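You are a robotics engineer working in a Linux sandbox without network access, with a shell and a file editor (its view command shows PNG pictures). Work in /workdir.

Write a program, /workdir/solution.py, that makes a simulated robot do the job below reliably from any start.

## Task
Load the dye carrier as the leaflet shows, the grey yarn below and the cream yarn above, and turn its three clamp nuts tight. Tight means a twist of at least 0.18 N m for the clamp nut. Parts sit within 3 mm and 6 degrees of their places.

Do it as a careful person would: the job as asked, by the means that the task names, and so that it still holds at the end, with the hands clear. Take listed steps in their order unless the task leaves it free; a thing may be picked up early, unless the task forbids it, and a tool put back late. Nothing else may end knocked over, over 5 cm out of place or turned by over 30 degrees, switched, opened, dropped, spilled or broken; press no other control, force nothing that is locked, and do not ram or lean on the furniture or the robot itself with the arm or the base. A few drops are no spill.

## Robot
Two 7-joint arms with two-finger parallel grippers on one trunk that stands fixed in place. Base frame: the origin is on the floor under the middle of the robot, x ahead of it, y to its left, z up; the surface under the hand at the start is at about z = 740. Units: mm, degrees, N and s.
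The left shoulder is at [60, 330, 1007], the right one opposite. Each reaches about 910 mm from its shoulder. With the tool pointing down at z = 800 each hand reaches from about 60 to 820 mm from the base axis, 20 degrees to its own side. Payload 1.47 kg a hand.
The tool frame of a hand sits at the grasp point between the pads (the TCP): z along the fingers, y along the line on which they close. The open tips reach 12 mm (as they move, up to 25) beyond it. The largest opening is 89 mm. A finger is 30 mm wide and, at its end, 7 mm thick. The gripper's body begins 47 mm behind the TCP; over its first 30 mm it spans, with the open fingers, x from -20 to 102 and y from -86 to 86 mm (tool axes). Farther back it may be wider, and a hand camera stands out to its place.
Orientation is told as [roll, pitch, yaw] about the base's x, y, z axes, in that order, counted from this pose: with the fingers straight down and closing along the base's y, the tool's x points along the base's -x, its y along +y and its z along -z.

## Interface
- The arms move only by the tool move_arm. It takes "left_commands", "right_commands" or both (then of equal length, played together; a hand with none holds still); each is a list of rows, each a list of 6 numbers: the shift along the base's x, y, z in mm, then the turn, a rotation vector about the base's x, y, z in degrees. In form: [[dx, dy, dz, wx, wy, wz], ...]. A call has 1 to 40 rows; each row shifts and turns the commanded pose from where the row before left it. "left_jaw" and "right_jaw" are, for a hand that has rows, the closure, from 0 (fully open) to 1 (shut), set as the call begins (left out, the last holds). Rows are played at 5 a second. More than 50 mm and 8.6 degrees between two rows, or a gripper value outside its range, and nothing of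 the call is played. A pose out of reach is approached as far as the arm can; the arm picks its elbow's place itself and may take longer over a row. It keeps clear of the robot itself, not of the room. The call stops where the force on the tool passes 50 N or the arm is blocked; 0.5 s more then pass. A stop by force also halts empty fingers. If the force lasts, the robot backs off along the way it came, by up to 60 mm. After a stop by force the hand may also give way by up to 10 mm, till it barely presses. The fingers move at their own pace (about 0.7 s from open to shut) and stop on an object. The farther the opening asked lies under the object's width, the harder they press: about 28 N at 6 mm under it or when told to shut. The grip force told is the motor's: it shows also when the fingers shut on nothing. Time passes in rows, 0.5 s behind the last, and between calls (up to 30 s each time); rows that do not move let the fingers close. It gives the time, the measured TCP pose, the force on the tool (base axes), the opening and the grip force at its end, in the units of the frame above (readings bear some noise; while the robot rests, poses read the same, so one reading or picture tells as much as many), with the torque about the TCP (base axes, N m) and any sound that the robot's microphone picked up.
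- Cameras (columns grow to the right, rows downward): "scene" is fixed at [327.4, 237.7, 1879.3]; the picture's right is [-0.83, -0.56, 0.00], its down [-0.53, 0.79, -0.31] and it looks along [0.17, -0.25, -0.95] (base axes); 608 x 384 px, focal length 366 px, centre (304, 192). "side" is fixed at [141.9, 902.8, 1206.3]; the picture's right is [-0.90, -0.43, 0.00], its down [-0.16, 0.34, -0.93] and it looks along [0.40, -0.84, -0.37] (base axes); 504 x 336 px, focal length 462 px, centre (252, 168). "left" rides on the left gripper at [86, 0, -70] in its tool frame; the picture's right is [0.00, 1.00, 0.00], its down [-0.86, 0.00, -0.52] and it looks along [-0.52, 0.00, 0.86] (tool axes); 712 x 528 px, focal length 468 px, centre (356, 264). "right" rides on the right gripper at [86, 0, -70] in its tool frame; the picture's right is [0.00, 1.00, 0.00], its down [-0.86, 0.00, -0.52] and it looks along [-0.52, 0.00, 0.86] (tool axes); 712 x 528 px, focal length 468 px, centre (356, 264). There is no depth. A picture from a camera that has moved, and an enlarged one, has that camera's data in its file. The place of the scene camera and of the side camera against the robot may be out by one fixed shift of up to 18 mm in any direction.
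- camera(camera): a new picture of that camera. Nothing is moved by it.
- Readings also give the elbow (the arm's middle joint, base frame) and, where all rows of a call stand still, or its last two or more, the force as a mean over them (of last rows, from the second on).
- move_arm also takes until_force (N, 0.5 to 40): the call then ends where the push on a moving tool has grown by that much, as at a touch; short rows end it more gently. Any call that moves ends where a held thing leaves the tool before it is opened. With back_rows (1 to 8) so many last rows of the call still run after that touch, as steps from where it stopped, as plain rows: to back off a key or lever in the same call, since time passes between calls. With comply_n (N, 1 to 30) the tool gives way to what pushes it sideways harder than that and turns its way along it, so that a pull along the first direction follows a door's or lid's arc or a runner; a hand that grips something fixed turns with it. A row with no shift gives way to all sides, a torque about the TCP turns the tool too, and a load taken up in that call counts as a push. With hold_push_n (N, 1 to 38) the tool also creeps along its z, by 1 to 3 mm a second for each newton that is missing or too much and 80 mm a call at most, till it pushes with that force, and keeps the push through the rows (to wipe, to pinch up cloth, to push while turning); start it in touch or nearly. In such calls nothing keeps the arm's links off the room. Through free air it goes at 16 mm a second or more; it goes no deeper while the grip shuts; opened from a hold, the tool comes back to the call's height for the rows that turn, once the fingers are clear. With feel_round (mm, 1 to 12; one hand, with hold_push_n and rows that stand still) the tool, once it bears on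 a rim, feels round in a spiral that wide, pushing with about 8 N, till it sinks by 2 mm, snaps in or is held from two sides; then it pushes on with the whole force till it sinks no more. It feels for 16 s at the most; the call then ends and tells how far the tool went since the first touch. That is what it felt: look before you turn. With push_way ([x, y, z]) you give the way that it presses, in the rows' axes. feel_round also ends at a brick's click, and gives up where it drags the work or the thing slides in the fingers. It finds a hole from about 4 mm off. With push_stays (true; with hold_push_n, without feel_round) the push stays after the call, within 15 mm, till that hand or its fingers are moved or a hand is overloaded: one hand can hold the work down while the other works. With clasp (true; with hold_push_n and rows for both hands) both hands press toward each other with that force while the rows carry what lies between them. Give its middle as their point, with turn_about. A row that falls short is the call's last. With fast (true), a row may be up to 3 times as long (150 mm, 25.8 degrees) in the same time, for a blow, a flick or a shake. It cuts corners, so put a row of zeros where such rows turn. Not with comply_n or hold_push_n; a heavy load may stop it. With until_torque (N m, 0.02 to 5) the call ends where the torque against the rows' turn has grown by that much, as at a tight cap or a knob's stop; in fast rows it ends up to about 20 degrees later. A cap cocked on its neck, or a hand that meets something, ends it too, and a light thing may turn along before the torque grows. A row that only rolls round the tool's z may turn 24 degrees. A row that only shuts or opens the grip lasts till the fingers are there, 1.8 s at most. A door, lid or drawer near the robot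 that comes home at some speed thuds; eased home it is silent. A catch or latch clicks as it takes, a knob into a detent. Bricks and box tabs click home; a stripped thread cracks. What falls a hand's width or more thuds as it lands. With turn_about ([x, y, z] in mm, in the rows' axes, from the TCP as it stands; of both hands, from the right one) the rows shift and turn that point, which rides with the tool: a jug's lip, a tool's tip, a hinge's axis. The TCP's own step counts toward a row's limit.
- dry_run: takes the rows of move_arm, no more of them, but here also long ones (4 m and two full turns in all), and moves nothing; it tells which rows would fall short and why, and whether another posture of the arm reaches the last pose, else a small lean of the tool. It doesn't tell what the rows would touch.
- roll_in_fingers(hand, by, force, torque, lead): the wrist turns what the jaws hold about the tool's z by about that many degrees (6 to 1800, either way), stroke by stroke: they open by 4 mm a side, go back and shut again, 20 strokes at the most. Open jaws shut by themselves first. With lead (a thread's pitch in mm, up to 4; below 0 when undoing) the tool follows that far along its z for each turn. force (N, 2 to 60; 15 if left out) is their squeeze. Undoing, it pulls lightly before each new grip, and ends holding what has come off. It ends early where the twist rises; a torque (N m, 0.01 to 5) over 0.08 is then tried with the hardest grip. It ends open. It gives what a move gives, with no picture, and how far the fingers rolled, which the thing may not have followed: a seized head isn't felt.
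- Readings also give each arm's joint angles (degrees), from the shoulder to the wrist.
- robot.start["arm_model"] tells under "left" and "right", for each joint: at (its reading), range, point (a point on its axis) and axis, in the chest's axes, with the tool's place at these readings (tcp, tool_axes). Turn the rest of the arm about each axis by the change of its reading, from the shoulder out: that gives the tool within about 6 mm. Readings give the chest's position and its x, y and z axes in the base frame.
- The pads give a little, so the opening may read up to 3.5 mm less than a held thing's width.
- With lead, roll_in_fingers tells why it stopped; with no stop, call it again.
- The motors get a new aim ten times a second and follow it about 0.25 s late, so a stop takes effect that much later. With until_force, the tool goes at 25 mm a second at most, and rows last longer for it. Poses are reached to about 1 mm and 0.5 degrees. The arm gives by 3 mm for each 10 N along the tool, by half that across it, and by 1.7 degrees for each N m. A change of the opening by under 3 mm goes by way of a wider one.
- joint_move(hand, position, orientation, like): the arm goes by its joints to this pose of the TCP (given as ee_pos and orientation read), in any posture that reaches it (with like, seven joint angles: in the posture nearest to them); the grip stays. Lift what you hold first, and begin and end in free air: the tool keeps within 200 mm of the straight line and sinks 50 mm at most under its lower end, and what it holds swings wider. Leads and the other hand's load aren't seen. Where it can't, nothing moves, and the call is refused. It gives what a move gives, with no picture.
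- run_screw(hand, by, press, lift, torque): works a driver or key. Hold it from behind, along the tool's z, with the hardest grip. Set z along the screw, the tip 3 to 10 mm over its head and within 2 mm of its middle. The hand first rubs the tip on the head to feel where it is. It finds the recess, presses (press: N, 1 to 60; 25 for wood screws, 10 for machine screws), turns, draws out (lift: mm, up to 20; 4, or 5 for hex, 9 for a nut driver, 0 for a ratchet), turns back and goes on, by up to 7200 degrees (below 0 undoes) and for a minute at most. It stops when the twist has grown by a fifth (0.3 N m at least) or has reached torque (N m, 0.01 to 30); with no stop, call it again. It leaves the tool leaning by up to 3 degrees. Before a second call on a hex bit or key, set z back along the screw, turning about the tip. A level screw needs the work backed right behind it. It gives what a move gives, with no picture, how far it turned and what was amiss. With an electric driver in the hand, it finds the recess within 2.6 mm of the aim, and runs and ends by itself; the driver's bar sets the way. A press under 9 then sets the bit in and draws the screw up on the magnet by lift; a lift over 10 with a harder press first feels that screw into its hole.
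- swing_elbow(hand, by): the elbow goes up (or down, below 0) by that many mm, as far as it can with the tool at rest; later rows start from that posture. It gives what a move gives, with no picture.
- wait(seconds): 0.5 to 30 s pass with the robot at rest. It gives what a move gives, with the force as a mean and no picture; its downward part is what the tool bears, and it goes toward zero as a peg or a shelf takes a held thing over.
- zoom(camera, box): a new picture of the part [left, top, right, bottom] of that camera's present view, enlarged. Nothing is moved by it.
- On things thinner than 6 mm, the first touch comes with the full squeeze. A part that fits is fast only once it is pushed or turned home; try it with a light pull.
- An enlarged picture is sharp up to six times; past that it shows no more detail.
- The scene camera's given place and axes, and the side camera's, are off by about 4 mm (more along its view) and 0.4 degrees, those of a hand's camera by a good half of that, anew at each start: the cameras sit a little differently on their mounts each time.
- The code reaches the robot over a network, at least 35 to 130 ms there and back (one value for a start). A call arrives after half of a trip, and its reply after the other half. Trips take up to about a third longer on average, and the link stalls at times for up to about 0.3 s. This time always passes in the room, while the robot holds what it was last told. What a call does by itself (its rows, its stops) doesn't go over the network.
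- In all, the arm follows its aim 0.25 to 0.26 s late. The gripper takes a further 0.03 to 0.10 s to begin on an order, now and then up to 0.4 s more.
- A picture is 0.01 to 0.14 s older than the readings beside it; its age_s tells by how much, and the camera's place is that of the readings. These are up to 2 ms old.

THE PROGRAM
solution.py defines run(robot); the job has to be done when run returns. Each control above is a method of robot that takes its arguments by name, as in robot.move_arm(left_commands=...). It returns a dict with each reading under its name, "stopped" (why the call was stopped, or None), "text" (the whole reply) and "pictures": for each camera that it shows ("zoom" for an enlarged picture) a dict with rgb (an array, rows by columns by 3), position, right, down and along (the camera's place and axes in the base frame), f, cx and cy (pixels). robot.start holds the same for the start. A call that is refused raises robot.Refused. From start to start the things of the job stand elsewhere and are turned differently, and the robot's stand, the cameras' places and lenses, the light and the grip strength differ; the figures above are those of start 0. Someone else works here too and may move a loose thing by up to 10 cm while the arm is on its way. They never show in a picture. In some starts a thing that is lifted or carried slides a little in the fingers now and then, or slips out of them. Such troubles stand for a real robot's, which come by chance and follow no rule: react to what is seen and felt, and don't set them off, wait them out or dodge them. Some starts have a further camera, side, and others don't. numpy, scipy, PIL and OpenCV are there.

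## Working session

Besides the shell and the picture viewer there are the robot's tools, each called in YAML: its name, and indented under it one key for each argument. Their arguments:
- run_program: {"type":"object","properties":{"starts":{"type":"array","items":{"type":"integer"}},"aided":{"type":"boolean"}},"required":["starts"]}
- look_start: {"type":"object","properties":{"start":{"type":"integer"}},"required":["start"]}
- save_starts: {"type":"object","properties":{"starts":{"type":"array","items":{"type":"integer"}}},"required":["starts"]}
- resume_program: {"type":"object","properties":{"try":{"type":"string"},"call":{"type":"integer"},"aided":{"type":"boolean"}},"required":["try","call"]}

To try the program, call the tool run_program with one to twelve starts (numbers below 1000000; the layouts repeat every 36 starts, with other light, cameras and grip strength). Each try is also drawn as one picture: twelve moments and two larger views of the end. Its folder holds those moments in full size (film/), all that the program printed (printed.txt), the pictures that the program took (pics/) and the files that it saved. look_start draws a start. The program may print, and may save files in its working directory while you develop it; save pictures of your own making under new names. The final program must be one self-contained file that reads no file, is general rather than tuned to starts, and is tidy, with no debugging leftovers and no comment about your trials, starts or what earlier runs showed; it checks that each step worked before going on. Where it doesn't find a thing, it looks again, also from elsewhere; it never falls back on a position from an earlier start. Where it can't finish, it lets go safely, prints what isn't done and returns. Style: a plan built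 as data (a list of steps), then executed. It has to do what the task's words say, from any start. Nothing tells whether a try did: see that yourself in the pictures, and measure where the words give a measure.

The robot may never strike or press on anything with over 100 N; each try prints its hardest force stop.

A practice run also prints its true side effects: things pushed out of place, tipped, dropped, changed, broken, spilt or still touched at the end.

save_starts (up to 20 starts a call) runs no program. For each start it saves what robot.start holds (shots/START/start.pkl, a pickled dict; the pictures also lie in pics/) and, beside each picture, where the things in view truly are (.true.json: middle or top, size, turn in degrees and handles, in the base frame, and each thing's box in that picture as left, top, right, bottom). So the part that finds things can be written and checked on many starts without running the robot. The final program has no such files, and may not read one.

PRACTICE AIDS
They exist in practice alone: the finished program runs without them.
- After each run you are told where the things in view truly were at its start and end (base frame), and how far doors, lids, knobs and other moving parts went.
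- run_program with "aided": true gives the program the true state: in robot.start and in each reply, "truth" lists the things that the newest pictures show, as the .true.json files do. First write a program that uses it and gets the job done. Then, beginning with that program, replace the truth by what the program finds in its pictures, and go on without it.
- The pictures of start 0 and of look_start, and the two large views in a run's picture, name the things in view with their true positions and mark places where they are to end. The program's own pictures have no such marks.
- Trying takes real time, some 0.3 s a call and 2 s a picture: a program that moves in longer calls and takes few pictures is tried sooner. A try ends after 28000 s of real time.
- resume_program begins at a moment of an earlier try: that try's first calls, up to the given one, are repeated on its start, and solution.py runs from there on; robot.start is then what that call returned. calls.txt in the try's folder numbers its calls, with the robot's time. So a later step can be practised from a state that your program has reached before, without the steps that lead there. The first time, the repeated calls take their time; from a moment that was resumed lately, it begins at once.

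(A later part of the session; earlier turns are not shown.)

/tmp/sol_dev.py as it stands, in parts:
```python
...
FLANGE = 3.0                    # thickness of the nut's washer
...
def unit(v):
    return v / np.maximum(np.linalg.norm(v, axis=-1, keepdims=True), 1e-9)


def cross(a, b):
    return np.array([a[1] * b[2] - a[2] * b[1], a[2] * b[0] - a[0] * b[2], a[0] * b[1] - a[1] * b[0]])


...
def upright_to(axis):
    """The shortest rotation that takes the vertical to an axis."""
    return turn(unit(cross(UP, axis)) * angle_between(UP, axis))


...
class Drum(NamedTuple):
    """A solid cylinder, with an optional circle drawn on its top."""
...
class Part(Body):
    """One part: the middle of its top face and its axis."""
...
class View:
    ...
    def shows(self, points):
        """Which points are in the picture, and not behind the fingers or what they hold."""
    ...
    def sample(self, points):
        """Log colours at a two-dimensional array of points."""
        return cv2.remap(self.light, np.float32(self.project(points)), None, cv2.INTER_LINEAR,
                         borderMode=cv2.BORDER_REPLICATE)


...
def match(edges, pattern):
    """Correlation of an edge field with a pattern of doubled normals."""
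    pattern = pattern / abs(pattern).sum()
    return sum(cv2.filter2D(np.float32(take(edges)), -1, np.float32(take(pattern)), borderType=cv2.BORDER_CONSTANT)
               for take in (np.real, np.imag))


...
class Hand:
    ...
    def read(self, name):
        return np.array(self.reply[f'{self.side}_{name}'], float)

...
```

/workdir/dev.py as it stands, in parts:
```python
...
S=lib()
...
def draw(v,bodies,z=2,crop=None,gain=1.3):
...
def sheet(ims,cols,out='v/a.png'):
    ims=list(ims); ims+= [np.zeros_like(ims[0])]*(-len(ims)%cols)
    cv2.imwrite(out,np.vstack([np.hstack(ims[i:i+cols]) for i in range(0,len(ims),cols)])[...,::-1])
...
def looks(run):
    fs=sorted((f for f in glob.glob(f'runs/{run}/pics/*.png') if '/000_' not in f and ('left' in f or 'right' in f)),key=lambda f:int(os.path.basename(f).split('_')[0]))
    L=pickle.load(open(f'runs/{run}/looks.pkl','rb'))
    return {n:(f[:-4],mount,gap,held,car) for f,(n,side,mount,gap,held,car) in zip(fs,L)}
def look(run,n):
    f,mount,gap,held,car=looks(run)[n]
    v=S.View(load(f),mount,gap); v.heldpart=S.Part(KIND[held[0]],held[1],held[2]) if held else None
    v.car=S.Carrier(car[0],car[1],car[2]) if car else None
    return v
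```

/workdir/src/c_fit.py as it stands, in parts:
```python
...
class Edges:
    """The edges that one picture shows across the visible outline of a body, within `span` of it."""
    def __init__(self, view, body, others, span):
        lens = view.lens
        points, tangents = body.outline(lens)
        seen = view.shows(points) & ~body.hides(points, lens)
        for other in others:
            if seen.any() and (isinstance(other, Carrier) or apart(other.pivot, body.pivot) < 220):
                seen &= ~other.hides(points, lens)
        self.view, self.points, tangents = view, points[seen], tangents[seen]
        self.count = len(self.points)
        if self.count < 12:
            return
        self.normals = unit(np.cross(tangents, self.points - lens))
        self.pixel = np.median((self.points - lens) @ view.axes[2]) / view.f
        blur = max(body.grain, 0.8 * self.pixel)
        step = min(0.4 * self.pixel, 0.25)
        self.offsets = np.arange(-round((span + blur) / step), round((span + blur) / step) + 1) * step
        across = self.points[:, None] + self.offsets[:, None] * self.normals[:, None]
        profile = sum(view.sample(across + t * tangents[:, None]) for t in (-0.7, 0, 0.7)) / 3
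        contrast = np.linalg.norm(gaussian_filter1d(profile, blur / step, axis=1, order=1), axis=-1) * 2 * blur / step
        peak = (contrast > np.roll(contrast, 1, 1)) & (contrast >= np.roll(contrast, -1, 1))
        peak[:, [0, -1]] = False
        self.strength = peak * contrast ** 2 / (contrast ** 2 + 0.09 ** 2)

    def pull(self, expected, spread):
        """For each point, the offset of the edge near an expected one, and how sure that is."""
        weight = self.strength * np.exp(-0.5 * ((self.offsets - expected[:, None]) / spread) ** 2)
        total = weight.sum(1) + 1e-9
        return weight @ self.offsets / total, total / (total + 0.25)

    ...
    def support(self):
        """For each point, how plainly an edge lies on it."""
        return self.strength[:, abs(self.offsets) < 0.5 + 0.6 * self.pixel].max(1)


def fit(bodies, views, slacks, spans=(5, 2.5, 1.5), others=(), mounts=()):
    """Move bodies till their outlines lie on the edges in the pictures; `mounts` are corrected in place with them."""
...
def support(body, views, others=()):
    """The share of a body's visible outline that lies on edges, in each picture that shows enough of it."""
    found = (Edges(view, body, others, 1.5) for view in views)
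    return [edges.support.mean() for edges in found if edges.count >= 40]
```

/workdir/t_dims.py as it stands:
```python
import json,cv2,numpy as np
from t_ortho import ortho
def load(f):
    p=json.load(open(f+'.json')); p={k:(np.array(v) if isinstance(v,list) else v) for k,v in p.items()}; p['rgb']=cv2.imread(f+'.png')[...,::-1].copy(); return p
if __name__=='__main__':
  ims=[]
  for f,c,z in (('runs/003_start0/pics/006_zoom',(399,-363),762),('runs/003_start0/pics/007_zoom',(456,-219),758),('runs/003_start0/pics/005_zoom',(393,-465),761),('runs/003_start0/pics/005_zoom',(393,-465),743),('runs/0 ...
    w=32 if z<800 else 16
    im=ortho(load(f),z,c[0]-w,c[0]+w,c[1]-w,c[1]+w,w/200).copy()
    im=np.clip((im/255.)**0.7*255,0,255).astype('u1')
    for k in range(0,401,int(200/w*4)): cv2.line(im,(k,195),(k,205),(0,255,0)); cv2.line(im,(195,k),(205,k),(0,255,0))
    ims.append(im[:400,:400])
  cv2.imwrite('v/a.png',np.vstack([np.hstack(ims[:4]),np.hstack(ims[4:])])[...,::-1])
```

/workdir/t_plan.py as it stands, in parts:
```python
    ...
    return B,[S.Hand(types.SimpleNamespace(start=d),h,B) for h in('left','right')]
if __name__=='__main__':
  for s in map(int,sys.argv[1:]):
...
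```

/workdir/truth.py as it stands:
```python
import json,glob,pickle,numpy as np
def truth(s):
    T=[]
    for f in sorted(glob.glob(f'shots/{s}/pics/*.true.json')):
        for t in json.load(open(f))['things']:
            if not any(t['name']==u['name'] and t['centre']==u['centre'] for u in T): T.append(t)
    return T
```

```bash
cd /workdir && cp solution.py sol_014.py && cat > solution.py <<'EOF'
import numpy as np
def run(robot):
    f=open('log.txt','w',buffering=1)
    def mv(deg,n=1,**k):
        r=robot.move_arm(right_commands=[[0,0,0,0,0,deg/n]]*n,**k)
        print(f"{deg:6.1f} yaw {r['right_orientation'][2]:7.1f} T {r['right_torque']} F {r['right_ft_force']} gap {r['right_finger_gap']} {r['right_gripper_force']} {(r['stopped'] or '')[:20]}",file=f)
        return r
    mv(-40,6)
    for i in range(40):
        r=mv(-2)
        if r['right_torque'][2]>0.3: break
    r=mv(0,4); print(r['text'],file=f)
    mv(0,1,right_jaw=0.5); mv(0,1,right_jaw=1.0)
    for i in range(12):
        r=mv(-0.5)
    mv(0,1,right_jaw=0.5); mv(0,1,right_jaw=1.0)
    for i in range(24):
        r=mv(1)
    mv(0,1,right_jaw=0.5); mv(0,1,right_jaw=1.0)
    r=mv(-40,20,until_torque=0.1)
    r=mv(0,3)
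    r=mv(-10,20,until_torque=0.25)
    r=mv(0,3)
    for i in range(10):
        r=mv(-2)
    mv(0,1,right_jaw=0.5)
    r=robot.roll_in_fingers(hand='right',by=-90,force=15,lead=-1.5)
    print(r['text'],file=f)
    r=robot.roll_in_fingers(hand='right',by=200,force=15,lead=1.5,torque=0.28)
    print(r['text'],file=f)
EOF
```

```text
(no output)
```

resume_program:
  try: "014_start2"
  call: 419

```text
start 2: the program ran to its end; ended at 930 s after 76 calls; force stops 0; side effects: none; picture: runs/015_start2/film.png
truly, at the start (base frame, mm): dye carrier middle [575.0, 147.0, 809.0], turned -78.0 degrees; grey yarn package middle [720.0, 209.0, 761.0], turned 65.0 degrees; grey yarn package middle [460.0, 234.0, 761.0], turned -95.0 degrees; grey yarn package middle [649.0, 563.0, 761.0], turned -88.0 degrees; cream yarn package middle [665.0, 463.0, 770.0], turned -139.0 degrees; cream yarn package middle [504.0, 461.0, 770.0], turned -99.0 degrees; cream yarn package middle [579.0, 348.0, 770.0], turned -64.0 degrees; steel seat middle [743.0, -176.0, 753.0], turned -120.0 degrees; red spacer middle [769.0, -74.0, 744.0], turned -172.0 degrees; steel seat middle [452.0, -75.0, 746.0], turned 131.0 degrees; red spacer middle [455.0, 58.0, 744.0], turned 140.0 degrees; steel seat middle [894.0, -196.0, 746.0], turned 67.0 degrees; red spacer middle [638.0, -71.0, 744.0], turned -47.0 degrees; clamp nut middle [686.0, -267.0, 759.0], turned -142.0 degrees; clamp nut middle [643.0, -417.0, 750.0], turned 99.0 degrees; clamp nut middle [733.0, 45.0, 750.0], turned -174.0 degrees
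truly, at the end (base frame, mm): dye carrier middle [575.0, 147.0, 809.0], turned -78.0 degrees; grey yarn package middle [558.0, 229.0, 798.0], turned 53.0 degrees; grey yarn package middle [593.0, 64.0, 798.0], turned -171.0 degrees; grey yarn package middle [649.0, 563.0, 761.0], turned -88.0 degrees; cream yarn package middle [576.0, 146.0, 807.0], turned -169.0 degrees; cream yarn package middle [558.0, 230.0, 849.0], turned -125.0 degrees; cream yarn package middle [593.0, 64.0, 849.0], turned -94.0 degrees; steel seat middle [576.0, 146.0, 770.0], turned -129.0 degrees; red spacer middle [576.0, 147.0, 781.0], turned -158.0 degrees; steel seat middle [558.0, 229.0, 770.0], turned 168.0 degrees; red spacer middle [557.0, 229.0, 823.0], turned 161.0 degrees; red spacer middle [593.0, 64.0, 823.0], turned -51.0 degrees; clamp nut middle [593.0, 64.0, 880.0], turned 90.0 degrees; clamp nut middle [643.0, -417.0, 750.0], turned 99.0 degrees; clamp nut middle [733.0, 45.0, 750.0], turned -174.0 degrees; dye carrier leaflet middle [917.0, 66.0, 873.0], turned -89.0 degrees
```

```bash
cd /workdir && cut -c1-420 runs/015_start2/log.txt | grep -v "^left_\|^chest\|joint\|elbow"
```

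```text
 -40.0 yaw   -43.1 T [-0.03, 0.03, 0.05] F [2.6, 2.6, 1.1] gap 31.1 20.1 
  -2.0 yaw   -45.3 T [-0.04, 0.01, 0.1] F [1.8, 3.5, 1.3] gap 31.1 20.1 
  -2.0 yaw   -47.1 T [-0.04, 0.06, 0.08] F [-1.7, 0.2, 2.9] gap 31.1 20.3 
  -2.0 yaw   -49.0 T [0.01, 0.02, 0.06] F [-3.1, 0.2, 0.5] gap 31.1 20.6 
  -2.0 yaw   -50.9 T [-0.01, -0.04, 0.15] F [0.9, 2.4, -1.3] gap 30.9 20.4 
  -2.0 yaw   -52.9 T [0.01, 0.04, 0.13] F [0.0, 0.7, 0.0] gap 30.9 20.4 
  -2.0 yaw   -55.0 T [0.01, 0.0, 0.15] F [1.4, 3.1, -0.6] gap 30.9 19.7 
  -2.0 yaw   -56.8 T [0.02, 0.01, 0.15] F [-0.2, 1.1, 0.3] gap 30.9 20.1 
  -2.0 yaw   -58.9 T [-0.01, -0.02, 0.21] F [1.7, 2.5, 0.6] gap 30.9 20.3 
  -2.0 yaw   -61.1 T [-0.01, 0.02, 0.22] F [1.1, 0.8, 0.2] gap 30.9 20.2 
  -2.0 yaw   -62.7 T [0.0, 0.01, 0.24] F [1.8, 1.4, -0.5] gap 30.9 20.1 
  -2.0 yaw   -64.7 T [0.03, 0.0, 0.23] F [1.8, 2.9, -0.6] gap 30.9 20.2 
  -2.0 yaw   -66.7 T [0.01, 0.01, 0.26] F [2.4, 2.9, 0.2] gap 31.2 20.0 
  -2.0 yaw   -68.6 T [0.01, 0.08, 0.26] F [3.1, 3.1, -0.8] gap 31.2 20.4 
  -2.0 yaw   -70.6 T [0.01, 0.02, 0.3] F [1.6, 2.0, 0.3] gap 31.2 19.8 
  -2.0 yaw   -72.5 T [0.06, -0.07, 0.36] F [1.7, 1.9, 0.0] gap 31.2 20.1 
   0.0 yaw   -72.7 T [0.05, -0.13, 0.25] F [2.8, 3.3, 0.2] gap 31.2 20.0 
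time_s: 848.5
right_ee_pos: [592.9, 64.2, 907.4]
right_orientation: [0.4, 0.7, -72.7]
right_ft_force: [2.8, 3.3, 0.2]
right_mean force: [2.02, 2.77, 0.15]
right_torque: [0.05, -0.13, 0.25]
right_finger_gap: 31.2
right_gripper_force: 20.0
   0.0 yaw   -73.3 T [0.0, -0.03, 0.03] F [0.3, 0.4, 0.3] gap 44.5 0.2 
   0.0 yaw   -73.2 T [-0.03, 0.11, 0.04] F [0.3, -0.1, 1.8] gap 31.1 24.0 
  -0.5 yaw   -73.2 T [0.03, 0.07, 0.28] F [3.4, 1.7, 1.0] gap 31.1 23.9 
  -0.5 yaw   -73.7 T [0.01, 0.01, 0.33] F [2.7, 1.1, 0.8] gap 31.1 24.2 
  -0.5 yaw   -74.2 T [-0.03, 0.05, 0.32] F [3.0, 0.9, 0.7] gap 31.1 24.2 
  -0.5 yaw   -74.6 T [0.0, 0.01, 0.33] F [1.5, 0.4, 0.7] gap 31.1 23.6 
  -0.5 yaw   -75.0 T [0.05, 0.04, 0.3] F [3.4, 0.2, 0.8] gap 31.1 24.0 
  -0.5 yaw   -75.5 T [0.0, -0.15, 0.31] F [2.2, 0.5, 1.9] gap 31.1 23.9 
  -0.5 yaw   -76.0 T [0.02, 0.09, 0.31] F [4.0, 1.4, 0.6] gap 31.3 23.5 
  -0.5 yaw   -76.5 T [0.03, -0.03, 0.3] F [3.7, 1.2, 1.0] gap 31.3 24.0 
  -0.5 yaw   -77.0 T [0.02, -0.05, 0.28] F [4.4, 0.7, 0.6] gap 31.3 23.9 
  -0.5 yaw   -77.6 T [0.03, -0.17, 0.3] F [2.4, -0.9, 1.2] gap 31.3 23.9 
  -0.5 yaw   -78.1 T [0.07, -0.1, 0.32] F [5.4, 3.2, 0.0] gap 31.3 23.7 
  -0.5 yaw   -78.6 T [0.0, -0.03, 0.29] F [5.8, 4.1, 0.1] gap 31.3 23.7 
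   0.0 yaw   -78.6 T [0.0, -0.02, -0.02] F [-0.1, 0.1, 0.4] gap 45.1 0.1 
   0.0 yaw   -78.6 T [0.03, -0.14, 0.03] F [-0.7, -0.1, 0.7] gap 31.4 23.9 
   1.0 yaw   -78.5 T [0.0, -0.01, 0.02] F [4.0, 2.2, -0.3] gap 31.4 23.5 
   1.0 yaw   -77.5 T [0.08, -0.04, -0.07] F [3.3, 2.5, -0.3] gap 31.4 24.3 
   1.0 yaw   -76.2 T [0.06, 0.02, 0.04] F [3.3, 2.1, 0.2] gap 31.4 23.9 
   1.0 yaw   -75.3 T [0.04, 0.03, -0.04] F [2.5, -0.6, 0.6] gap 31.1 24.1 
   1.0 yaw   -74.4 T [0.02, -0.08, -0.06] F [2.4, -1.3, -0.9] gap 31.1 24.2 
   1.0 yaw   -73.6 T [0.01, -0.08, -0.07] F [2.4, 1.1, 1.3] gap 31.1 23.8 
   1.0 yaw   -72.6 T [0.03, 0.0, -0.15] F [3.1, -0.5, 0.6] gap 31.1 24.1 
   1.0 yaw   -71.9 T [0.05, 0.01, -0.15] F [2.9, 0.2, -0.1] gap 31.0 23.7 
   1.0 yaw   -70.7 T [-0.01, -0.08, -0.23] F [4.4, 1.5, 0.2] gap 31.0 24.1 
   1.0 yaw   -69.7 T [0.0, -0.21, -0.16] F [2.3, -0.8, 0.6] gap 31.2 24.4 
   1.0 yaw   -68.7 T [-0.04, -0.05, -0.34] F [2.3, -0.4, -0.9] gap 31.2 24.1 
   1.0 yaw   -67.7 T [0.04, 0.0, -0.33] F [1.4, 0.4, -1.1] gap 31.2 23.8 
   1.0 yaw   -66.7 T [0.05, 0.0, -0.32] F [-0.7, -0.6, 0.5] gap 31.2 23.2 
   1.0 yaw   -65.6 T [-0.06, -0.03, -0.24] F [0.1, 0.7, 1.9] gap 31.2 23.6 
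   1.0 yaw   -64.6 T [0.01, -0.04, -0.3] F [-0.8, -1.3, 0.3] gap 31.2 24.2 
   1.0 yaw   -63.6 T [-0.01, -0.01, -0.27] F [-0.2, 0.3, -0.3] gap 31.2 24.1 
   1.0 yaw   -62.6 T [0.04, -0.01, -0.21] F [-0.6, -1.1, 0.1] gap 31.2 24.0 
   1.0 yaw   -61.5 T [0.0, -0.04, -0.24] F [-1.2, -0.7, -0.2] gap 31.2 23.6 
   1.0 yaw   -60.8 T [0.0, 0.02, -0.22] F [-1.3, -0.9, 1.5] gap 31.2 24.2 
   1.0 yaw   -59.6 T [-0.01, 0.02, -0.2] F [2.0, 0.8, -0.5] gap 31.2 23.8 
   1.0 yaw   -58.7 T [0.0, -0.04, -0.19] F [2.7, 2.7, 0.0] gap 31.2 24.0 
   1.0 yaw   -57.4 T [0.01, -0.05, -0.2] F [0.2, -0.3, 1.1] gap 31.2 23.8 
   1.0 yaw   -56.7 T [0.01, 0.03, -0.12] F [2.8, 0.2, -0.1] gap 31.2 24.4 
   1.0 yaw   -55.4 T [-0.03, -0.01, -0.15] F [1.5, 0.4, -0.5] gap 31.2 23.4 
   0.0 yaw   -55.4 T [0.01, 0.02, 0.02] F [-0.7, 0.4, -0.3] gap 44.4 0.0 
   0.0 yaw   -55.4 T [0.0, 0.01, -0.01] F [0.0, -0.7, -1.2] gap 31.3 24.0 
 -40.0 yaw   -56.3 T [0.04, 0.0, -0.14] F [0.6, -0.6, 0.3] gap 30.9 23.8 stopped in row 2 (ri
   0.0 yaw   -56.2 T [0.03, 0.02, -0.14] F [-0.4, 0.0, 0.1] gap 30.9 24.1 
 -10.0 yaw   -64.0 T [0.03, -0.03, 0.05] F [0.5, 0.8, 0.7] gap 30.9 24.3 stopped in row 18 (r
   0.0 yaw   -64.0 T [0.03, -0.01, 0.0] F [0.4, -0.3, -0.5] gap 30.9 24.0 
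  -2.0 yaw   -65.5 T [-0.04, 0.05, 0.24] F [1.2, 0.5, 0.5] gap 30.9 23.8 
  -2.0 yaw   -67.4 T [-0.04, -0.02, 0.32] F [0.9, 0.4, 0.4] gap 30.9 24.4 
  -2.0 yaw   -69.4 T [-0.05, 0.06, 0.27] F [0.0, -0.9, -0.3] gap 31.0 24.1 
  -2.0 yaw   -71.4 T [-0.04, 0.01, 0.32] F [0.4, 0.1, 0.8] gap 31.0 24.4 
  -2.0 yaw   -73.4 T [0.01, -0.01, 0.37] F [2.7, 1.4, 0.1] gap 31.0 24.0 
  -2.0 yaw   -75.3 T [0.03, 0.0, 0.38] F [4.3, 2.4, 0.8] gap 31.0 23.9 
  -2.0 yaw   -77.3 T [0.06, -0.05, 0.32] F [4.7, 2.9, -0.2] gap 31.3 24.0 
  -2.0 yaw   -79.4 T [0.04, -0.09, 0.32] F [4.0, 2.6, 0.7] gap 31.3 24.0 
  -2.0 yaw   -81.7 T [0.04, -0.1, 0.31] F [4.6, 1.5, 0.4] gap 31.7 24.0 
  -2.0 yaw   -83.5 T [0.04, 0.04, 0.25] F [4.7, 2.4, 0.2] gap 31.7 23.5 
   0.0 yaw   -83.5 T [-0.04, 0.01, -0.01] F [1.3, 0.4, -1.8] gap 45.0 0.0 
time_s: 920.0
right_ee_pos: [590.8, 62.9, 908.2]
right_orientation: [0.9, -0.7, 5.4]
right_ft_force: [-0.6, 0.3, 0.0]
right_mean force: [0.13, -0.27, -0.05]
right_torque: [0.01, -0.02, -0.02]
right_finger_gap: 48.4
right_gripper_force: 0.1
fingers rolled: -90.0
strokes: 3
time_s: 929.9
right_ee_pos: [593.3, 63.2, 908.3]
right_orientation: [-0.8, 0.4, 165.2]
right_ft_force: [-0.2, 0.8, -1.4]
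right_mean force: [-0.12, 0.24, 0.01]
right_torque: [0.03, 0.0, 0.01]
right_finger_gap: 47.4
right_gripper_force: 0.0
fingers rolled: 200.0
strokes: 2
```

```bash
cd /workdir && cat > t_shape.py <<'EOF'
import re,sys
from dev import *
from scipy.ndimage import gaussian_filter
def vec(s): return np.array(s.split(),float)
PRE={k.name[:5]:k for k in S.LAYERS}
def table_cases(runs):
    out=[]
    for run in runs:
        L=looks(run); last=None
        for l in open(f'runs/{run}/log.txt'):
            m=re.match(r'\s*(\d+)\s+\S+\s+confirm (.{5})\[([^\]]*)\](\[([^\]]*)\])? (\S+) \[([^\]]*)\]',l)
            if m and len(m[7].split())==2 and int(m[1]) in L and not m[4]:
                out.append((run,int(m[1]),S.Part(PRE[m[2]],vec(m[3]))))
    return out
def heat(v,p,rs,hs):
    a=np.radians(np.arange(0,360,6))[:,None]; U=S.upright_to(p.axis); c=np.cos(a)*U[:,0]+np.sin(a)*U[:,1]; t=np.cross(p.axis,c)
    H=np.zeros((len(hs),len(rs))); N=H.copy()
    for i,h in enumerate(hs):
        P=p.top-h*p.axis+rs[:,None,None]*c
        n=S.unit(np.cross(np.broadcast_to(t,P.shape),P-v.lens))
        g=np.linalg.norm(v.sample(P+0.2*n)-v.sample(P-0.2*n),axis=-1)
        ok=v.shows(P)
        H[i]=(g*ok).sum(1); N[i]=ok.sum(1)
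    return H,N
if __name__=='__main__':
    C=table_cases(['014_start0','014_start2','014_start4'])
    ims=[]
    for k in S.LAYERS:
        rs=np.arange(3,29,0.1); hs=np.arange(-3,5,0.1); H=0;N=0
        cs=[c for c in C if c[2].kind is k]
        for run,n,p in cs:
            h,m=heat(look(run,n),p,rs,hs); H=H+h;N=N+m
        H=H/N; print(k.name,len(cs),[(round(rs[j],1),round(hs[i],1),round(H[i,j],2)) for i,j in zip(*np.where((H==cv2.dilate(H,np.ones((9,9))))&(H>0.3*H.max())))])
        ims.append(cv2.resize(np.uint8(255*(H/H.max())**.7),None,fx=3,fy=2,interpolation=cv2.INTER_NEAREST)[...,None].repeat(3,2))
    crops=[]
    for k in S.LAYERS:
        cs=[c for c in C if c[2].kind is k]
        for run,n,p in (cs[0],cs[-1]):
            v=look(run,n); crops.append(cv2.resize(draw(v,[],3,(p.middle,int(3*v.f*(k.radius+k.height/3+4)/np.linalg.norm(p.top-v.lens)))),(320,320),interpolation=cv2.INTER_AREA))
    sheet(crops[::2]+crops[1::2],5)
EOF
OMP_NUM_THREADS=1 python3 t_shape.py
```

```text
steel seat 8 [(np.float64(17.0), np.float64(-1.7), np.float64(0.28)), (np.float64(8.0), np.float64(-1.2), np.float64(0.3)), (np.float64(17.9), np.float64(-0.1), np.float64(0.5)), (np.float64(6.5), np.float64(0.2), np.float64(0.75))]
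grey yarn package 6 [(np.float64(14.3), np.float64(-3.0), np.float64(0.42)), (np.float64(20.4), np.float64(-2.9), np.float64(0.4)), (np.float64(21.0), np.float64(-2.9), np.float64(0.4)), (np.float64(11.6), np.float64(-2.7), np.float64(0.37)), (np.float64(19.7), np.float64(-2.7), np.float64(0.38)), (np.float64(21.9), np.float64(-2.7), np.float64(0.41)), (np.float64(7.8), np.float64(-2.6), np.float64(0.3)), (np.float64(22.6), np.float64(-2.6), np.float64(0.42)), (np.float64(16.1), np.float64(-2.5), np.float64(0.46)), (np.float64(15.4), np.float64(-2.4), np.float64(0.46)), (np.float64(14.7), np.float64(-2.3), np.float64(0.43)), (np.float64(13.3), np.float64(-2.1), np.float64(0.43)), (np.float64(8.1), np.float64(-2.0), np.float64(0.29)), (np.float64(11.4), np.float64(-2.0), np.float64(0.39)), (np.float64(13.9), np.float64(-2.0), np.float64(0.43)), (np.float64(18.0), np.float64(-2.0), np.float64(0.4)), (np.float64(10.6), np.float64(-1.9), np.float64(0.41)), (np.float64(19.3), np.float64(-1.8), np.float64(0.37)), (np.float64(21.9), np.float64(-1.8), np.float64(0.44)), (np.float64(23.4), np.float64(-1.7), np.float64(0.4)), (np.float64(15.7), np.float64(-1.6), np.float64(0.48)), (np.float64(19.9), np.float64(-1.6), np.float64(0.38)), (np.float64(24.9), np.float64(-1.4), np.float64(0.32)), (np.float64(10.0), np.float64(-1.3), np.float64(0.4)), (np.float64(17.5), np.float64(-1.2), np.float64(0.41)), (np.float64(13.9), np.float64(-1.1), np.float64(0.41)), (np.float64(11.4), np.float64(-1.0), np.float64(0.42)), (np.float64(16.8), np.float64(-1.0), np.float64(0.46)), (np.float64(19.6), np.float64(-1.0), np.float64(0.37)), (np.float64(23.5), np.float64(-1.0), np.float64(0.41)), (np.float64(15.5), np.float64(-0.9), np.float64(0.5)), (np.float64(21.9), np.float64(-0.9), np.float64(0.46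)), (np.float64(13.8), np.float64(-0.5), np.float64(0.41)), (np.float64(26.0), np.float64(-0.5), np.float64(0.32)), (np.float64(6.6), np.float64(-0.4), np.float64(0.4)), (np.float64(9.7), np.float64(-0.4), np.float64(0.38)), (np.float64(14.5), np.float64(-0.4), np.float64(0.41)), (np.float64(16.6), np.float64(-0.4), np.float64(0.45)), (np.float64(18.6), np.float64(-0.4), np.float64(0.38)), (np.float64(20.0), np.float64(-0.4), np.float64(0.36)), (np.float64(15.3), np.float64(-0.3), np.float64(0.48)), (np.float64(23.3), np.float64(-0.2), np.float64(0.42)), (np.float64(24.7), np.float64(-0.2), np.float64(0.34)), (np.float64(18.8), np.float64(0.3), np.float64(0.39)), (np.float64(13.5), np.float64(0.5), np.float64(0.39)), (np.float64(23.0), np.float64(0.5), np.float64(0.42)), (np.float64(12.3), np.float64(0.6), np.float64(0.41)), (np.float64(26.3), np.float64(0.7), np.float64(0.31)), (np.float64(21.0), np.float64(0.8), np.float64(0.35)), (np.float64(17.0), np.float64(0.9), np.float64(0.41)), (np.float64(10.3), np.float64(1.0), np.float64(0.32)), (np.float64(14.5), np.float64(1.2), np.float64(0.43)), (np.float64(20.6), np.float64(1.4), np.float64(0.37)), (np.float64(16.0), np.float64(1.6), np.float64(0.41)), (np.float64(12.3), np.float64(1.8), np.float64(0.39)), (np.float64(18.5), np.float64(1.8), np.float64(0.39)), (np.float64(26.4), np.float64(1.9), np.float64(0.31)), (np.float64(17.9), np.float64(2.0), np.float64(0.4)), (np.float64(24.3), np.float64(2.1), np.float64(0.31)), (np.float64(16.4), np.float64(2.2), np.float64(0.41)), (np.float64(13.1), np.float64(2.3), np.float64(0.4)), (np.float64(13.9), np.float64(2.3), np.float64(0.45)), (np.float64(11.3), np.float64(2.5), np.float64(0.34)), (np.float64(6.7), np.float64(2.7), np.float64(0.16)), (np.float64(26.6), np.float64(2.7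), np.float64(0.3)), (np.float64(8.4), np.float64(2.9), np.float64(0.29)), (np.float64(19.0), np.float64(3.3), np.float64(0.38)), (np.float64(9.1), np.float64(3.6), np.float64(0.27)), (np.float64(17.7), np.float64(3.7), np.float64(0.38)), (np.float64(19.9), np.float64(3.7), np.float64(0.39)), (np.float64(21.3), np.float64(3.8), np.float64(0.35)), (np.float64(6.2), np.float64(4.0), np.float64(0.16)), (np.float64(4.3), np.float64(4.2), np.float64(0.2)), (np.float64(23.1), np.float64(4.3), np.float64(0.28)), (np.float64(26.4), np.float64(4.5), np.float64(0.27)), (np.float64(9.6), np.float64(4.6), np.float64(0.28)), (np.float64(21.0), np.float64(4.6), np.float64(0.35)), (np.float64(16.6), np.float64(4.7), np.float64(0.36)), (np.float64(17.2), np.float64(4.7), np.float64(0.37)), (np.float64(10.2), np.float64(4.9), np.float64(0.28)), (np.float64(15.0), np.float64(4.9), np.float64(0.39)), (np.float64(18.6), np.float64(4.9), np.float64(0.37))]
red spacer 6 [(np.float64(7.5), np.float64(-1.4), np.float64(0.3)), (np.float64(8.0), np.float64(-0.4), np.float64(0.24)), (np.float64(24.0), np.float64(0.2), np.float64(0.26)), (np.float64(6.5), np.float64(1.1), np.float64(0.55))]
cream yarn package 4 [(np.float64(9.0), np.float64(-3.0), np.float64(0.54)), (np.float64(14.7), np.float64(-3.0), np.float64(0.7)), (np.float64(18.0), np.float64(-3.0), np.float64(0.62)), (np.float64(19.5), np.float64(-3.0), np.float64(0.59)), (np.float64(20.5), np.float64(-3.0), np.float64(0.61)), (np.float64(21.2), np.float64(-3.0), np.float64(0.59)), (np.float64(12.8), np.float64(-2.8), np.float64(0.58)), (np.float64(20.4), np.float64(-2.5), np.float64(0.61)), (np.float64(13.8), np.float64(-2.4), np.float64(0.64)), (np.float64(12.9), np.float64(-2.3), np.float64(0.58)), (np.float64(22.8), np.float64(-2.2), np.float64(0.66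)), (np.float64(23.6), np.float64(-2.2), np.float64(0.59)), (np.float64(12.3), np.float64(-2.0), np.float64(0.6)), (np.float64(18.5), np.float64(-1.9), np.float64(0.61)), (np.float64(10.8), np.float64(-1.7), np.float64(0.75)), (np.float64(16.7), np.float64(-1.7), np.float64(0.76)), (np.float64(15.9), np.float64(-1.6), np.float64(0.8)), (np.float64(8.1), np.float64(-1.5), np.float64(0.44)), (np.float64(13.5), np.float64(-1.5), np.float64(0.64)), (np.float64(22.6), np.float64(-1.5), np.float64(0.67)), (np.float64(10.5), np.float64(-1.1), np.float64(0.79)), (np.float64(13.3), np.float64(-0.9), np.float64(0.66)), (np.float64(13.9), np.float64(-0.9), np.float64(0.67)), (np.float64(15.7), np.float64(-0.9), np.float64(0.77)), (np.float64(11.4), np.float64(-0.8), np.float64(0.67)), (np.float64(18.0), np.float64(-0.8), np.float64(0.68)), (np.float64(21.9), np.float64(-0.8), np.float64(0.69)), (np.float64(12.6), np.float64(-0.7), np.float64(0.61)), (np.float64(19.4), np.float64(-0.7), np.float64(0.64)), (np.float64(20.0), np.float64(-0.7), np.float64(0.64)), (np.float64(16.7), np.float64(-0.5), np.float64(0.78)), (np.float64(23.4), np.float64(-0.5), np.float64(0.7)), (np.float64(9.9), np.float64(-0.4), np.float64(0.88)), (np.float64(15.3), np.float64(-0.4), np.float64(0.77)), (np.float64(25.2), np.float64(-0.4), np.float64(0.6)), (np.float64(13.7), np.float64(0.0), np.float64(0.64)), (np.float64(22.0), np.float64(0.1), np.float64(0.69)), (np.float64(11.4), np.float64(0.3), np.float64(0.66)), (np.float64(17.6), np.float64(0.6), np.float64(0.7)), (np.float64(23.1), np.float64(0.6), np.float64(0.63)), (np.float64(6.7), np.float64(0.7), np.float64(0.47)), (np.float64(11.9), np.float64(1.0), np.float64(0.62)), (np.float64(22.9), np.float64(1.1), np.float64(0.64)), (np.float64(26.5), np.float64(1.1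), np.float64(0.43)), (np.float64(15.0), np.float64(1.2), np.float64(0.68)), (np.float64(21.0), np.float64(1.3), np.float64(0.55)), (np.float64(13.2), np.float64(1.6), np.float64(0.61)), (np.float64(12.5), np.float64(1.7), np.float64(0.63)), (np.float64(16.4), np.float64(2.0), np.float64(0.62)), (np.float64(18.5), np.float64(2.0), np.float64(0.63)), (np.float64(20.6), np.float64(2.2), np.float64(0.57)), (np.float64(17.2), np.float64(2.3), np.float64(0.61)), (np.float64(26.7), np.float64(2.3), np.float64(0.42)), (np.float64(24.1), np.float64(2.5), np.float64(0.49)), (np.float64(14.2), np.float64(2.7), np.float64(0.68)), (np.float64(8.2), np.float64(2.8), np.float64(0.45)), (np.float64(16.4), np.float64(2.9), np.float64(0.62)), (np.float64(18.1), np.float64(2.9), np.float64(0.61)), (np.float64(20.2), np.float64(2.9), np.float64(0.58)), (np.float64(22.4), np.float64(2.9), np.float64(0.53)), (np.float64(26.6), np.float64(3.1), np.float64(0.42)), (np.float64(24.9), np.float64(3.4), np.float64(0.45)), (np.float64(21.7), np.float64(3.5), np.float64(0.53)), (np.float64(24.1), np.float64(3.5), np.float64(0.47)), (np.float64(13.8), np.float64(3.6), np.float64(0.67)), (np.float64(19.5), np.float64(3.6), np.float64(0.59)), (np.float64(20.1), np.float64(3.6), np.float64(0.59)), (np.float64(17.6), np.float64(3.8), np.float64(0.6)), (np.float64(16.3), np.float64(4.0), np.float64(0.59)), (np.float64(26.0), np.float64(4.0), np.float64(0.4)), (np.float64(26.7), np.float64(4.0), np.float64(0.41)), (np.float64(21.3), np.float64(4.2), np.float64(0.57)), (np.float64(23.6), np.float64(4.2), np.float64(0.44)), (np.float64(18.4), np.float64(4.3), np.float64(0.55)), (np.float64(7.3), np.float64(4.4), np.float64(0.4)), (np.float64(15.6), np.float64(4.5), np.float64(0.62)), (np.float64(14.9), np.float64(4.7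), np.float64(0.63)), (np.float64(28.9), np.float64(4.7), np.float64(0.29)), (np.float64(4.4), np.float64(4.8), np.float64(0.29)), (np.float64(17.1), np.float64(4.8), np.float64(0.59)), (np.float64(19.2), np.float64(4.8), np.float64(0.58)), (np.float64(26.7), np.float64(4.8), np.float64(0.4)), (np.float64(21.1), np.float64(4.9), np.float64(0.57))]
clamp nut 6 [(np.float64(6.1), np.float64(-1.0), np.float64(0.29)), (np.float64(15.4), np.float64(-0.3), np.float64(0.33)), (np.float64(5.3), np.float64(0.7), np.float64(0.33)), (np.float64(17.9), np.float64(4.6), np.float64(0.13))]
```

View /workdir/v/a.png

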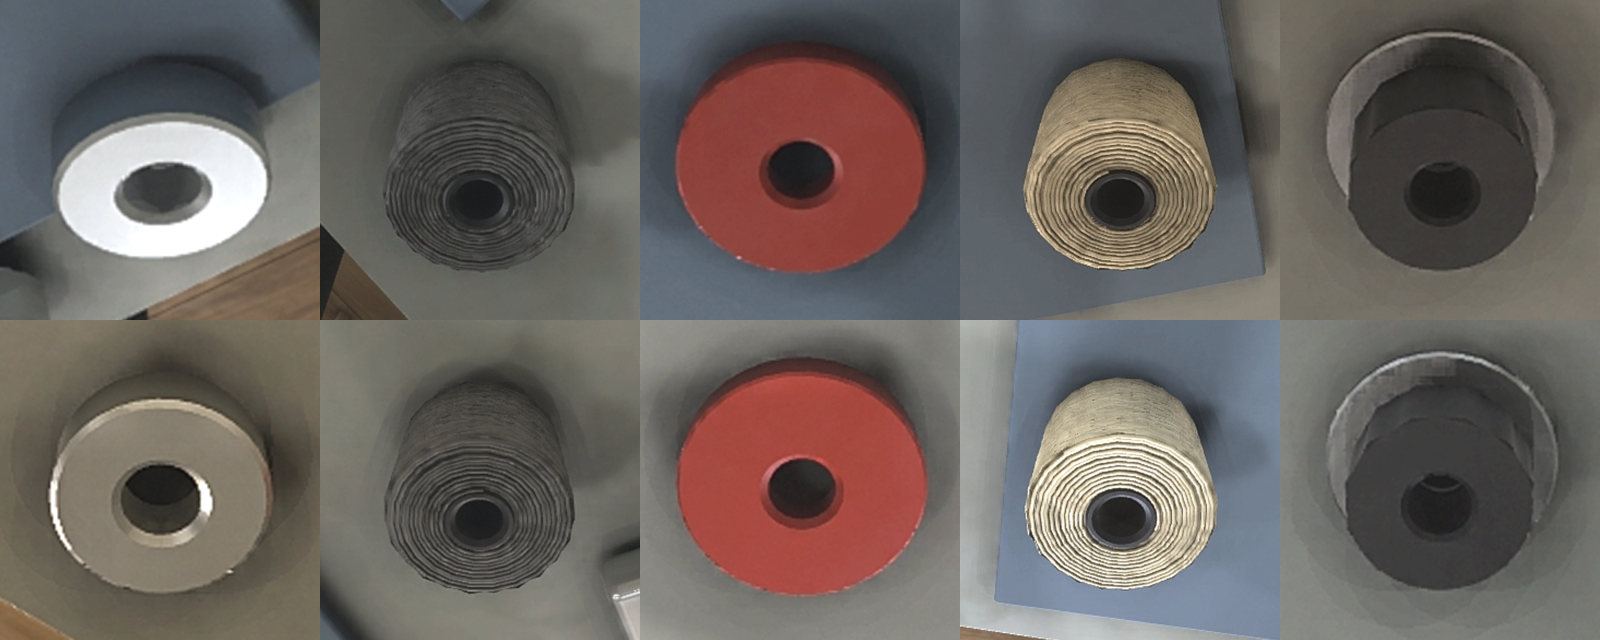

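```bash
cd /workdir && grep -h SOUND runs/014_start*/log.txt | cut -c1-200 | head; for r in 0 2; do grep -n "TROUBLE" runs/014_start$r/log.txt; done | cut -c1-200; n=$(grep -n "did not get to" runs/014_start0/log.txt | head -1 | cut -d: -f1); ./lg 014_start0 "$((n-8)),$((n+8))"; echo; ./lg 014_start2 "141,156"; echo;  grep -A1 -h "settled" runs/014_start2/log.txt | grep "until_force" | awk '{if ($5>6) print}' | sed 's/  */ /g' | cut -c1-190
```

```text
 108  239.3    SOUND heard: thud
 137  289.1    SOUND heard: thud
55:  86  217.2 TROUBLE pick there is no room for the fingers beside a steel seat
92: 130  299.3 TROUBLE pick a grey yarn package is not where it was
98: 136  310.6 TROUBLE search the right hand did not get to its place
256: 333  661.9 TROUBLE thread_on the cream yarn package met the spindle's tip
289: 370  717.4 TROUBLE thread_on the cream yarn package met the spindle's tip
38:  68  179.4 TROUBLE pick the fingers did not close on the steel seat
61:  94  223.4 TROUBLE thread_on the steel seat met the spindle's tip
145: 190  386.3 TROUBLE pick there is no room for the fingers beside a grey yarn package
 129 299.3 mv r 21 ['until_force'] [540.5 154. 896.8] F [0.6 0.3 0.] T [0. -0.01 0.03] gap 88.8 0.0 
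 130 299.3 confirm None 0 [0.5 0.42]
 130 299.3 TROUBLE pick a grey yarn package is not where it was
 130 299.3 recover 
 131 300.6 mv r 1 ['right_jaw'] [540.4 154.1 897.] F [-0.4 0.6 -0.2] T [-0.01 0. -0.01] gap 88.8 0.0 
 134 305.0 mv r 1 ['right_jaw'] [488.4 99.8 999.4] F [-0.7 -0.2 0.1] T [-0.02 -0.01 -0.02] gap 88.8 0.0 
 135 305.0 load grey yarn package 0
 135 305.0 search grey yarn package
 136 310.6 TROUBLE search the right hand did not get to its place
 136 310.6 recover 
 137 311.4 mv r 1 ['right_jaw'] [432.5 -377.2 1118.5] F [-0.1 0.2 -1.] T [0. -0.02 0.01] gap 88.8 0.0 
 139 313.2 mv r 1 [] [433.1 -378.8 1138.2] F [0.3 -0.7 -0.4] T [0.02 -0.02 0.02] gap 88.8 0.0 
 140 314.0 mv r 1 ['right_jaw'] [433.1 -378.8 1138.2] F [0. 0.3 0.2] T [-0.02 -0.01 0.] gap 88.8 0.0 
 141 314.0 load grey yarn package 0
 141 314.0 search grey yarn package
 142 315.6 mv r 1 [] [433.1 -378.8 1138.2] F [-0.1 0.3 -0.4] T [-0.01 0.03 -0.02] gap 88.8 0.2 
 143 317.1 joint_move None

 188 381.3 load grey yarn package 2
 188 381.3 search grey yarn package
 188 381.3 pick G(3.8 left grey [719.7 209.07 782.08] lean 0 f348)
 190 386.3 confirm grey [726.05 207.19 788.5][0.35 -0.17 0.92] 0.59 [0.59]
 190 386.3 TROUBLE pick there is no room for the fingers beside a grey yarn package
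 190 386.3 recover 
 191 387.9 mv l 1 ['left_jaw'] [720.8 211. 940.8] F [-0.4 0.1 0.2] T [0.02 0. -0.02] gap 88.6 0.1 
 193 389.7 mv l 1 [] [721.1 209.2 960.6] F [0. -0.1 -0.2] T [0.01 0.02 0.] gap 88.6 0.2 
 194 390.5 mv l 1 ['left_jaw'] [721.1 209.2 960.7] F [-0.4 -0.2 -0.5] T [0.02 0. -0.01] gap 88.6 0.1 
 195 390.5 load grey yarn package 2
 195 390.5 search grey yarn package
 195 390.5 pick G(3.8 left grey [720.61 208.44 782.] lean 0 f348)
 197 395.4 confirm grey [720.49 208.55 782.01] 0.62 [0.62]
 198 400.8 mv l 21 ['until_force'] [721.4 208.7 839.2] F [-0.4 -0.4 0.6] T [-0.02 -0.04 -0.01] gap 88.6 0.0 
 199 400.8 confirm grey [720.94 208.65 781.99] 0.61 [0.57 0.64]
 200 402.2 mv l 1 ['left_jaw'] [721.5 208.5 839.6] F [0.2 -0.6 0.9] T [0.03 -0.02 0.] gap 66.9 0.0 

 55 153.8 mv r 24 ['until_force'] [581.7 56.7 818.7] F [ 0.7 3.2 -0.7] T [ 0.07 -0.08 0.02] gap 34.4 23.5 stopped in row 21 (right hand): the force on the tool changed by as much as was aske
 94 223.4 mv r 24 ['until_force'] [569.8 141. 904.5] F [ 0.6 0.1 -0.3] T [-0.02 0.03 -0.01] gap 33.9 24.0 stopped in row 4 (right hand): the force on the tool changed by as much as was asked
 107 238.3 mv r 24 ['until_force'] [567. 141.9 893.7] F [-0.5 0.4 -0.9] T [0. 0.03 0.02] gap 33.9 23.5 stopped in row 6 (right hand): the force on the tool changed by as much as was asked; t
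 136 288.1 mv l 15 ['until_force'] [557.7 229.8 889.9] F [-0.1 0.3 -1.1] T [ 0. 0.05 -0.02] gap 34.5 23.7 stopped in row 6 (left hand): the force on the tool changed by as much as was asked;
 164 339.3 mv l 19 ['until_force'] [594.9 62.7 836.3] F [-0.5 -0.3 -0.3] T [ 0. -0.04 0.01] gap 52.2 23.1 
 184 378.1 mv l 19 ['until_force'] [577.9 145.9 874.8] F [-2.6 1.2 0.2] T [-0.01 -0.05 0. ] gap 52.8 20.1 stopped in row 12 (left hand): the force on the tool changed by as much as was asked
 216 425.0 mv l 19 ['until_force'] [561.4 228. 909.3] F [-2.7 0.7 2.3] T [0.03 0.1 0.02] gap 52.5 23.1 stopped in row 6 (left hand): the force on the tool changed by as much as was asked; th
 242 475.5 mv r 13 ['until_force'] [593.4 63.2 845. ] F [ 0.7 -0.2 -0.8] T [-0.02 0. 0.02] gap 47.6 23.8 
 268 519.1 mv r 13 ['until_force'] [573.2 144.3 848. ] F [ 0.5 0.5 -1.1] T [-0.02 -0.03 0. ] gap 48.1 19.8 
 295 566.8 mv l 13 ['until_force'] [556.3 229.2 844.1] F [ 0. 0.1 -0.5] T [ 0. -0.01 0.03] gap 48.2 19.7 
 320 606.8 mv l 11 ['until_force'] [595.6 62.6 883.7] F [-0.7 0.5 -2.6] T [-0.03 -0.08 -0.02] gap 53.2 20.2 stopped in row 11 (left hand): the force on the tool changed by as much as was ask
 344 645.3 mv l 11 ['until_force'] [577. 146.5 907.8] F [-0.4 0.2 -0.2] T [0.05 0.03 0. ] gap 53.5 21.0 stopped in row 7 (left hand): the force on the tool changed by as much as was asked; t
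 368 682.2 mv l 11 ['until_force'] [558.8 228.6 876.7] F [ 0.2 2.1 -2.1] T [ 0.01 -0.11 0. ] gap 53.0 19.3 stopped in row 11 (left hand): the force on the tool changed by as much as was aske
```

```bash
cd /workdir && cp -r src src_014 && python3 - <<'EOF'
import re
p='src/a_head.py'; s=open(p).read()
a=s.index('@dataclass(frozen=True)\nclass Kind'); b=s.index('LAYERS = ')
s=s[:a]+'''@dataclass(frozen=True)
class Kind:
    """A sort of ring-shaped part."""
    name: str
    height: float
    radius: float           # of the wall that the fingers hold
    eye: float              # radius of the plainest circle round the bore, as seen from afar
    circles: tuple          # radius, and depth below the top, of the edges round its top face
    bite: float             # how far the fingertips go below the top face
    look: tuple             # least and most redness, yellowness, brightness and roughness of its top face
    flange: float = 0.0     # radius of a washer under the wall
    grain: float = 0.35     # size of surface detail that is not an edge


SEAT = Kind('steel seat', 13, 18, 7.2, ((18, 1), (17, 0), (8, 0), (6.5, 1.5)), 11,
            ((-0.1, 0.1), (-0.25, 0.1), (-0.45, 2), (0, 0.06)))
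GREY = Kind('grey yarn package', 42, 26.3, 9.8, ((26, 0), (9.9, 0), (6.5, 1.5)), 20,
            ((-0.1, 0.07), (-0.15, 0.05), (-0.9, 0.25), (0.02, 1)), grain=0.9)
SPACER = Kind('red spacer', 9, 24, 7.0, ((24, 0), (8, 0), (6.5, 1.5)), 8,
              ((0.35, 2), (0.35, 2), (-1, 0.5), (0, 0.06)))
CREAM = replace(GREY, name='cream yarn package', look=((0, 0.2), (0.08, 0.35), (0, 1.2), (0.02, 1)))
NUT = Kind('clamp nut', 21, 15.5, 5.6, ((15.5, 0), (6.5, 0), (5.3, 1.2)), 15,
           ((-0.1, 0.1), (-0.2, 0.08), (-1.5, -0.2), (0, 0.04)), flange=20.7)
'''+s[b:]
a=s.index('class Drum(NamedTuple)'); b=s.index("        along = np.arange(2, self.height - 1")
s=s[:a]+'''class Drum(NamedTuple):
    """A solid cylinder; `circles` are the edges round its top face, if they are more than a plain rim."""
    foot: np.ndarray
    axis: np.ndarray
    radius: float
    height: float
    circles: tuple = ()

    def outline(self, lens):
        """Points and tangents of its rims and of its two sides as seen from a lens."""
        u = unit(cross(self.axis, lens - self.foot + 1e-6))
        v = cross(self.axis, u)
        top = self.foot + self.height * self.axis
        circles = self.circles or ((self.radius, 0),)
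        face, bevel = [radius for radius, depth in circles if not depth], circles[0][1]
        points, tangents = [], []
        for radius, depth in (*circles, (self.radius, self.height - bevel)):
            a = np.linspace(0, 2 * np.pi, int(24 + radius), endpoint=False)[:, None]
            ring = top - depth * self.axis + radius * (np.cos(a) * u + np.sin(a) * v)
            seen = np.ones(len(a), bool)
            if 0 < depth < self.height / 2:     # the lower edge of a chamfer is drawn where it appears on the top
                ring += (lens - ring) * depth / ((lens - ring) @ self.axis)[:, None]
                out = np.linalg.norm(ring - top, axis=1)
                seen = (out < min(face)) | (out > max(face))
            points.append(ring[seen])
            tangents.append((np.cos(a) * v - np.sin(a) * u)[seen])
'''+s[b:]
s=s.replace("k.radius, k.height, k.eye)]","k.radius, k.height, k.circles)]").replace("k.height - FLANGE, k.eye)]","k.height - FLANGE, k.circles)]")
open(p,'w').write(s)
p='src/c_fit.py'; s=open(p).read()
s=s.replace("        blur = max(body.grain, 0.8 * self.pixel)\n","        self.tolerance = max(0.5, body.grain) + 0.6 * self.pixel\n        blur = max(body.grain, 0.8 * self.pixel)\n")
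s=s.replace("abs(self.offsets) < 0.5 + 0.6 * self.pixel]","abs(self.offsets) < self.tolerance]")
open(p,'w').write(s)
EOF
cat > t_shape2.py <<'EOF'
from t_shape import *
from scipy.ndimage import gaussian_filter1d as gf
C=table_cases(['014_start0','014_start2','014_start4'])
crops=[]
for k in S.LAYERS:
    res={}; sup=[]; dz=[]
    cs=[c for c in C if c[2].kind is k]
    for run,n,p in cs:
        V=[look(run,m) for m in (n-2,n) if m in looks(run)]
        q,=S.fit([p],V,[S.STANDING],(2,1.5,1)); sup+=S.support(q,V)
        r,=S.fit([q],V[-1:],[S.LYING],(2,1.5,1)); dz.append([*(r.top-q.top),r.tilt])
        v=V[-1]; e=S.Edges(v,q,[],2); off,sure=e.pull(np.zeros(e.count),0.6)
        h=(q.top-e.points)@q.axis; rad=q.top-e.points-h[:,None]*q.axis; R=np.linalg.norm(rad,axis=1); sg=np.sign((-rad*e.normals).sum(1))
        for hh,rr,o,su,g,sp in zip(h,R,off,sure,sg,e.support):
            key=('top %.1f'%rr if any(abs(rr-c[0])<.02 and c[1]==0 for c in k.circles) else 'cham in' if rr<10 else 'cham out') if hh<.1 else 'foot' if hh>k.height-1.1 else 'side %.0f'%rr
            res.setdefault(key,[]).append((o*g,su,sp))
        if (run,n,p) in (cs[0],cs[-1]): crops.append(cv2.resize(draw(v,[q],4,(p.middle,int(4*v.f*(k.radius+k.height/3+4)/np.linalg.norm(p.top-v.lens)))),(320,320),interpolation=cv2.INTER_AREA))
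    print(k.name,'support',np.array(sup).round(2)); print('  free fit',np.mean(dz,0),np.std(dz,0))
    print('  ',{key:(round(float(np.average(np.array(a)[:,0],weights=np.array(a)[:,1]+1e-6)),2),round(float(np.array(a)[:,2].mean()),2),len(a)//len(cs)) for key,a in res.items()})
sheet(crops[::2]+crops[1::2],5)
EOF
OMP_NUM_THREADS=1 python3 t_shape2.py
```

```text
steel seat support [0.73 0.92 0.89 0.78 0.79 0.75 0.75 0.75 0.82 0.88 0.86 0.86 0.74 0.83 0.78 0.87]
  free fit [ 0.12 -0.03  0.2   1.16] [0.07 0.13 0.39 0.99]
   {'cham out': (-0.1, 0.91, 40), 'top 17.0': (0.25, 0.77, 41), 'top 8.0': (-0.08, 0.76, 32), 'cham in': (-0.0, 0.99, 29), 'foot': (-0.06, 0.67, 17), 'side 18': (-0.1, 0.83, 7)}
grey yarn package support [0.74 0.78 0.77 0.79 0.84 0.81 0.89 0.84 0.74 0.78 0.85 0.75]
  free fit [-0.18 -0.16  0.36  2.12] [0.68 0.55 0.84 1.17]
   {'top 26.0': (-0.08, 0.81, 50), 'top 9.9': (0.03, 0.71, 33), 'cham in': (0.19, 0.82, 30), 'foot': (0.2, 0.67, 22), 'side 26': (0.2, 0.69, 26)}
red spacer support [0.87 0.88 0.88 0.89 0.82 0.84 0.84 0.88 0.84 0.87 0.9  0.91]
  free fit [-0.22 -0.01 -0.47  0.7 ] [0.12 0.14 0.16 0.36]
   {'top 24.0': (-0.06, 0.93, 48), 'top 8.0': (-0.11, 0.72, 32), 'cham in': (-0.01, 0.97, 30), 'foot': (-0.15, 0.85, 20), 'side 24': (0.11, 0.95, 4)}
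cream yarn package support [0.95 0.92 0.93 0.94 0.94 0.93 0.95 0.92]
  free fit [-0.3   0.24 -0.25  0.82] [0.17 0.24 0.2  0.37]
   {'top 26.0': (-0.21, 0.92, 50), 'top 9.9': (0.2, 0.97, 33), 'cham in': (0.02, 0.65, 30), 'foot': (-0.25, 0.93, 22), 'side 26': (0.4, 0.96, 26)}
clamp nut support [0.76 0.86 0.8  0.86 0.8  0.86 0.78 0.92 0.8  0.87 0.79 0.83]
  free fit [-0.23  0.13 -0.26  0.87] [0.17 0.09 0.34 0.38]
   {'side 21': (0.02, 0.95, 30), 'foot': (-0.08, 0.97, 19), 'top 15.5': (0.0, 0.87, 39), 'top 6.5': (-0.3, 0.73, 30), 'cham in': (0.12, 0.88, 29), 'side 15': (0.02, 0.82, 10), 'side 16': (0.07, 0.85, 17)}
```

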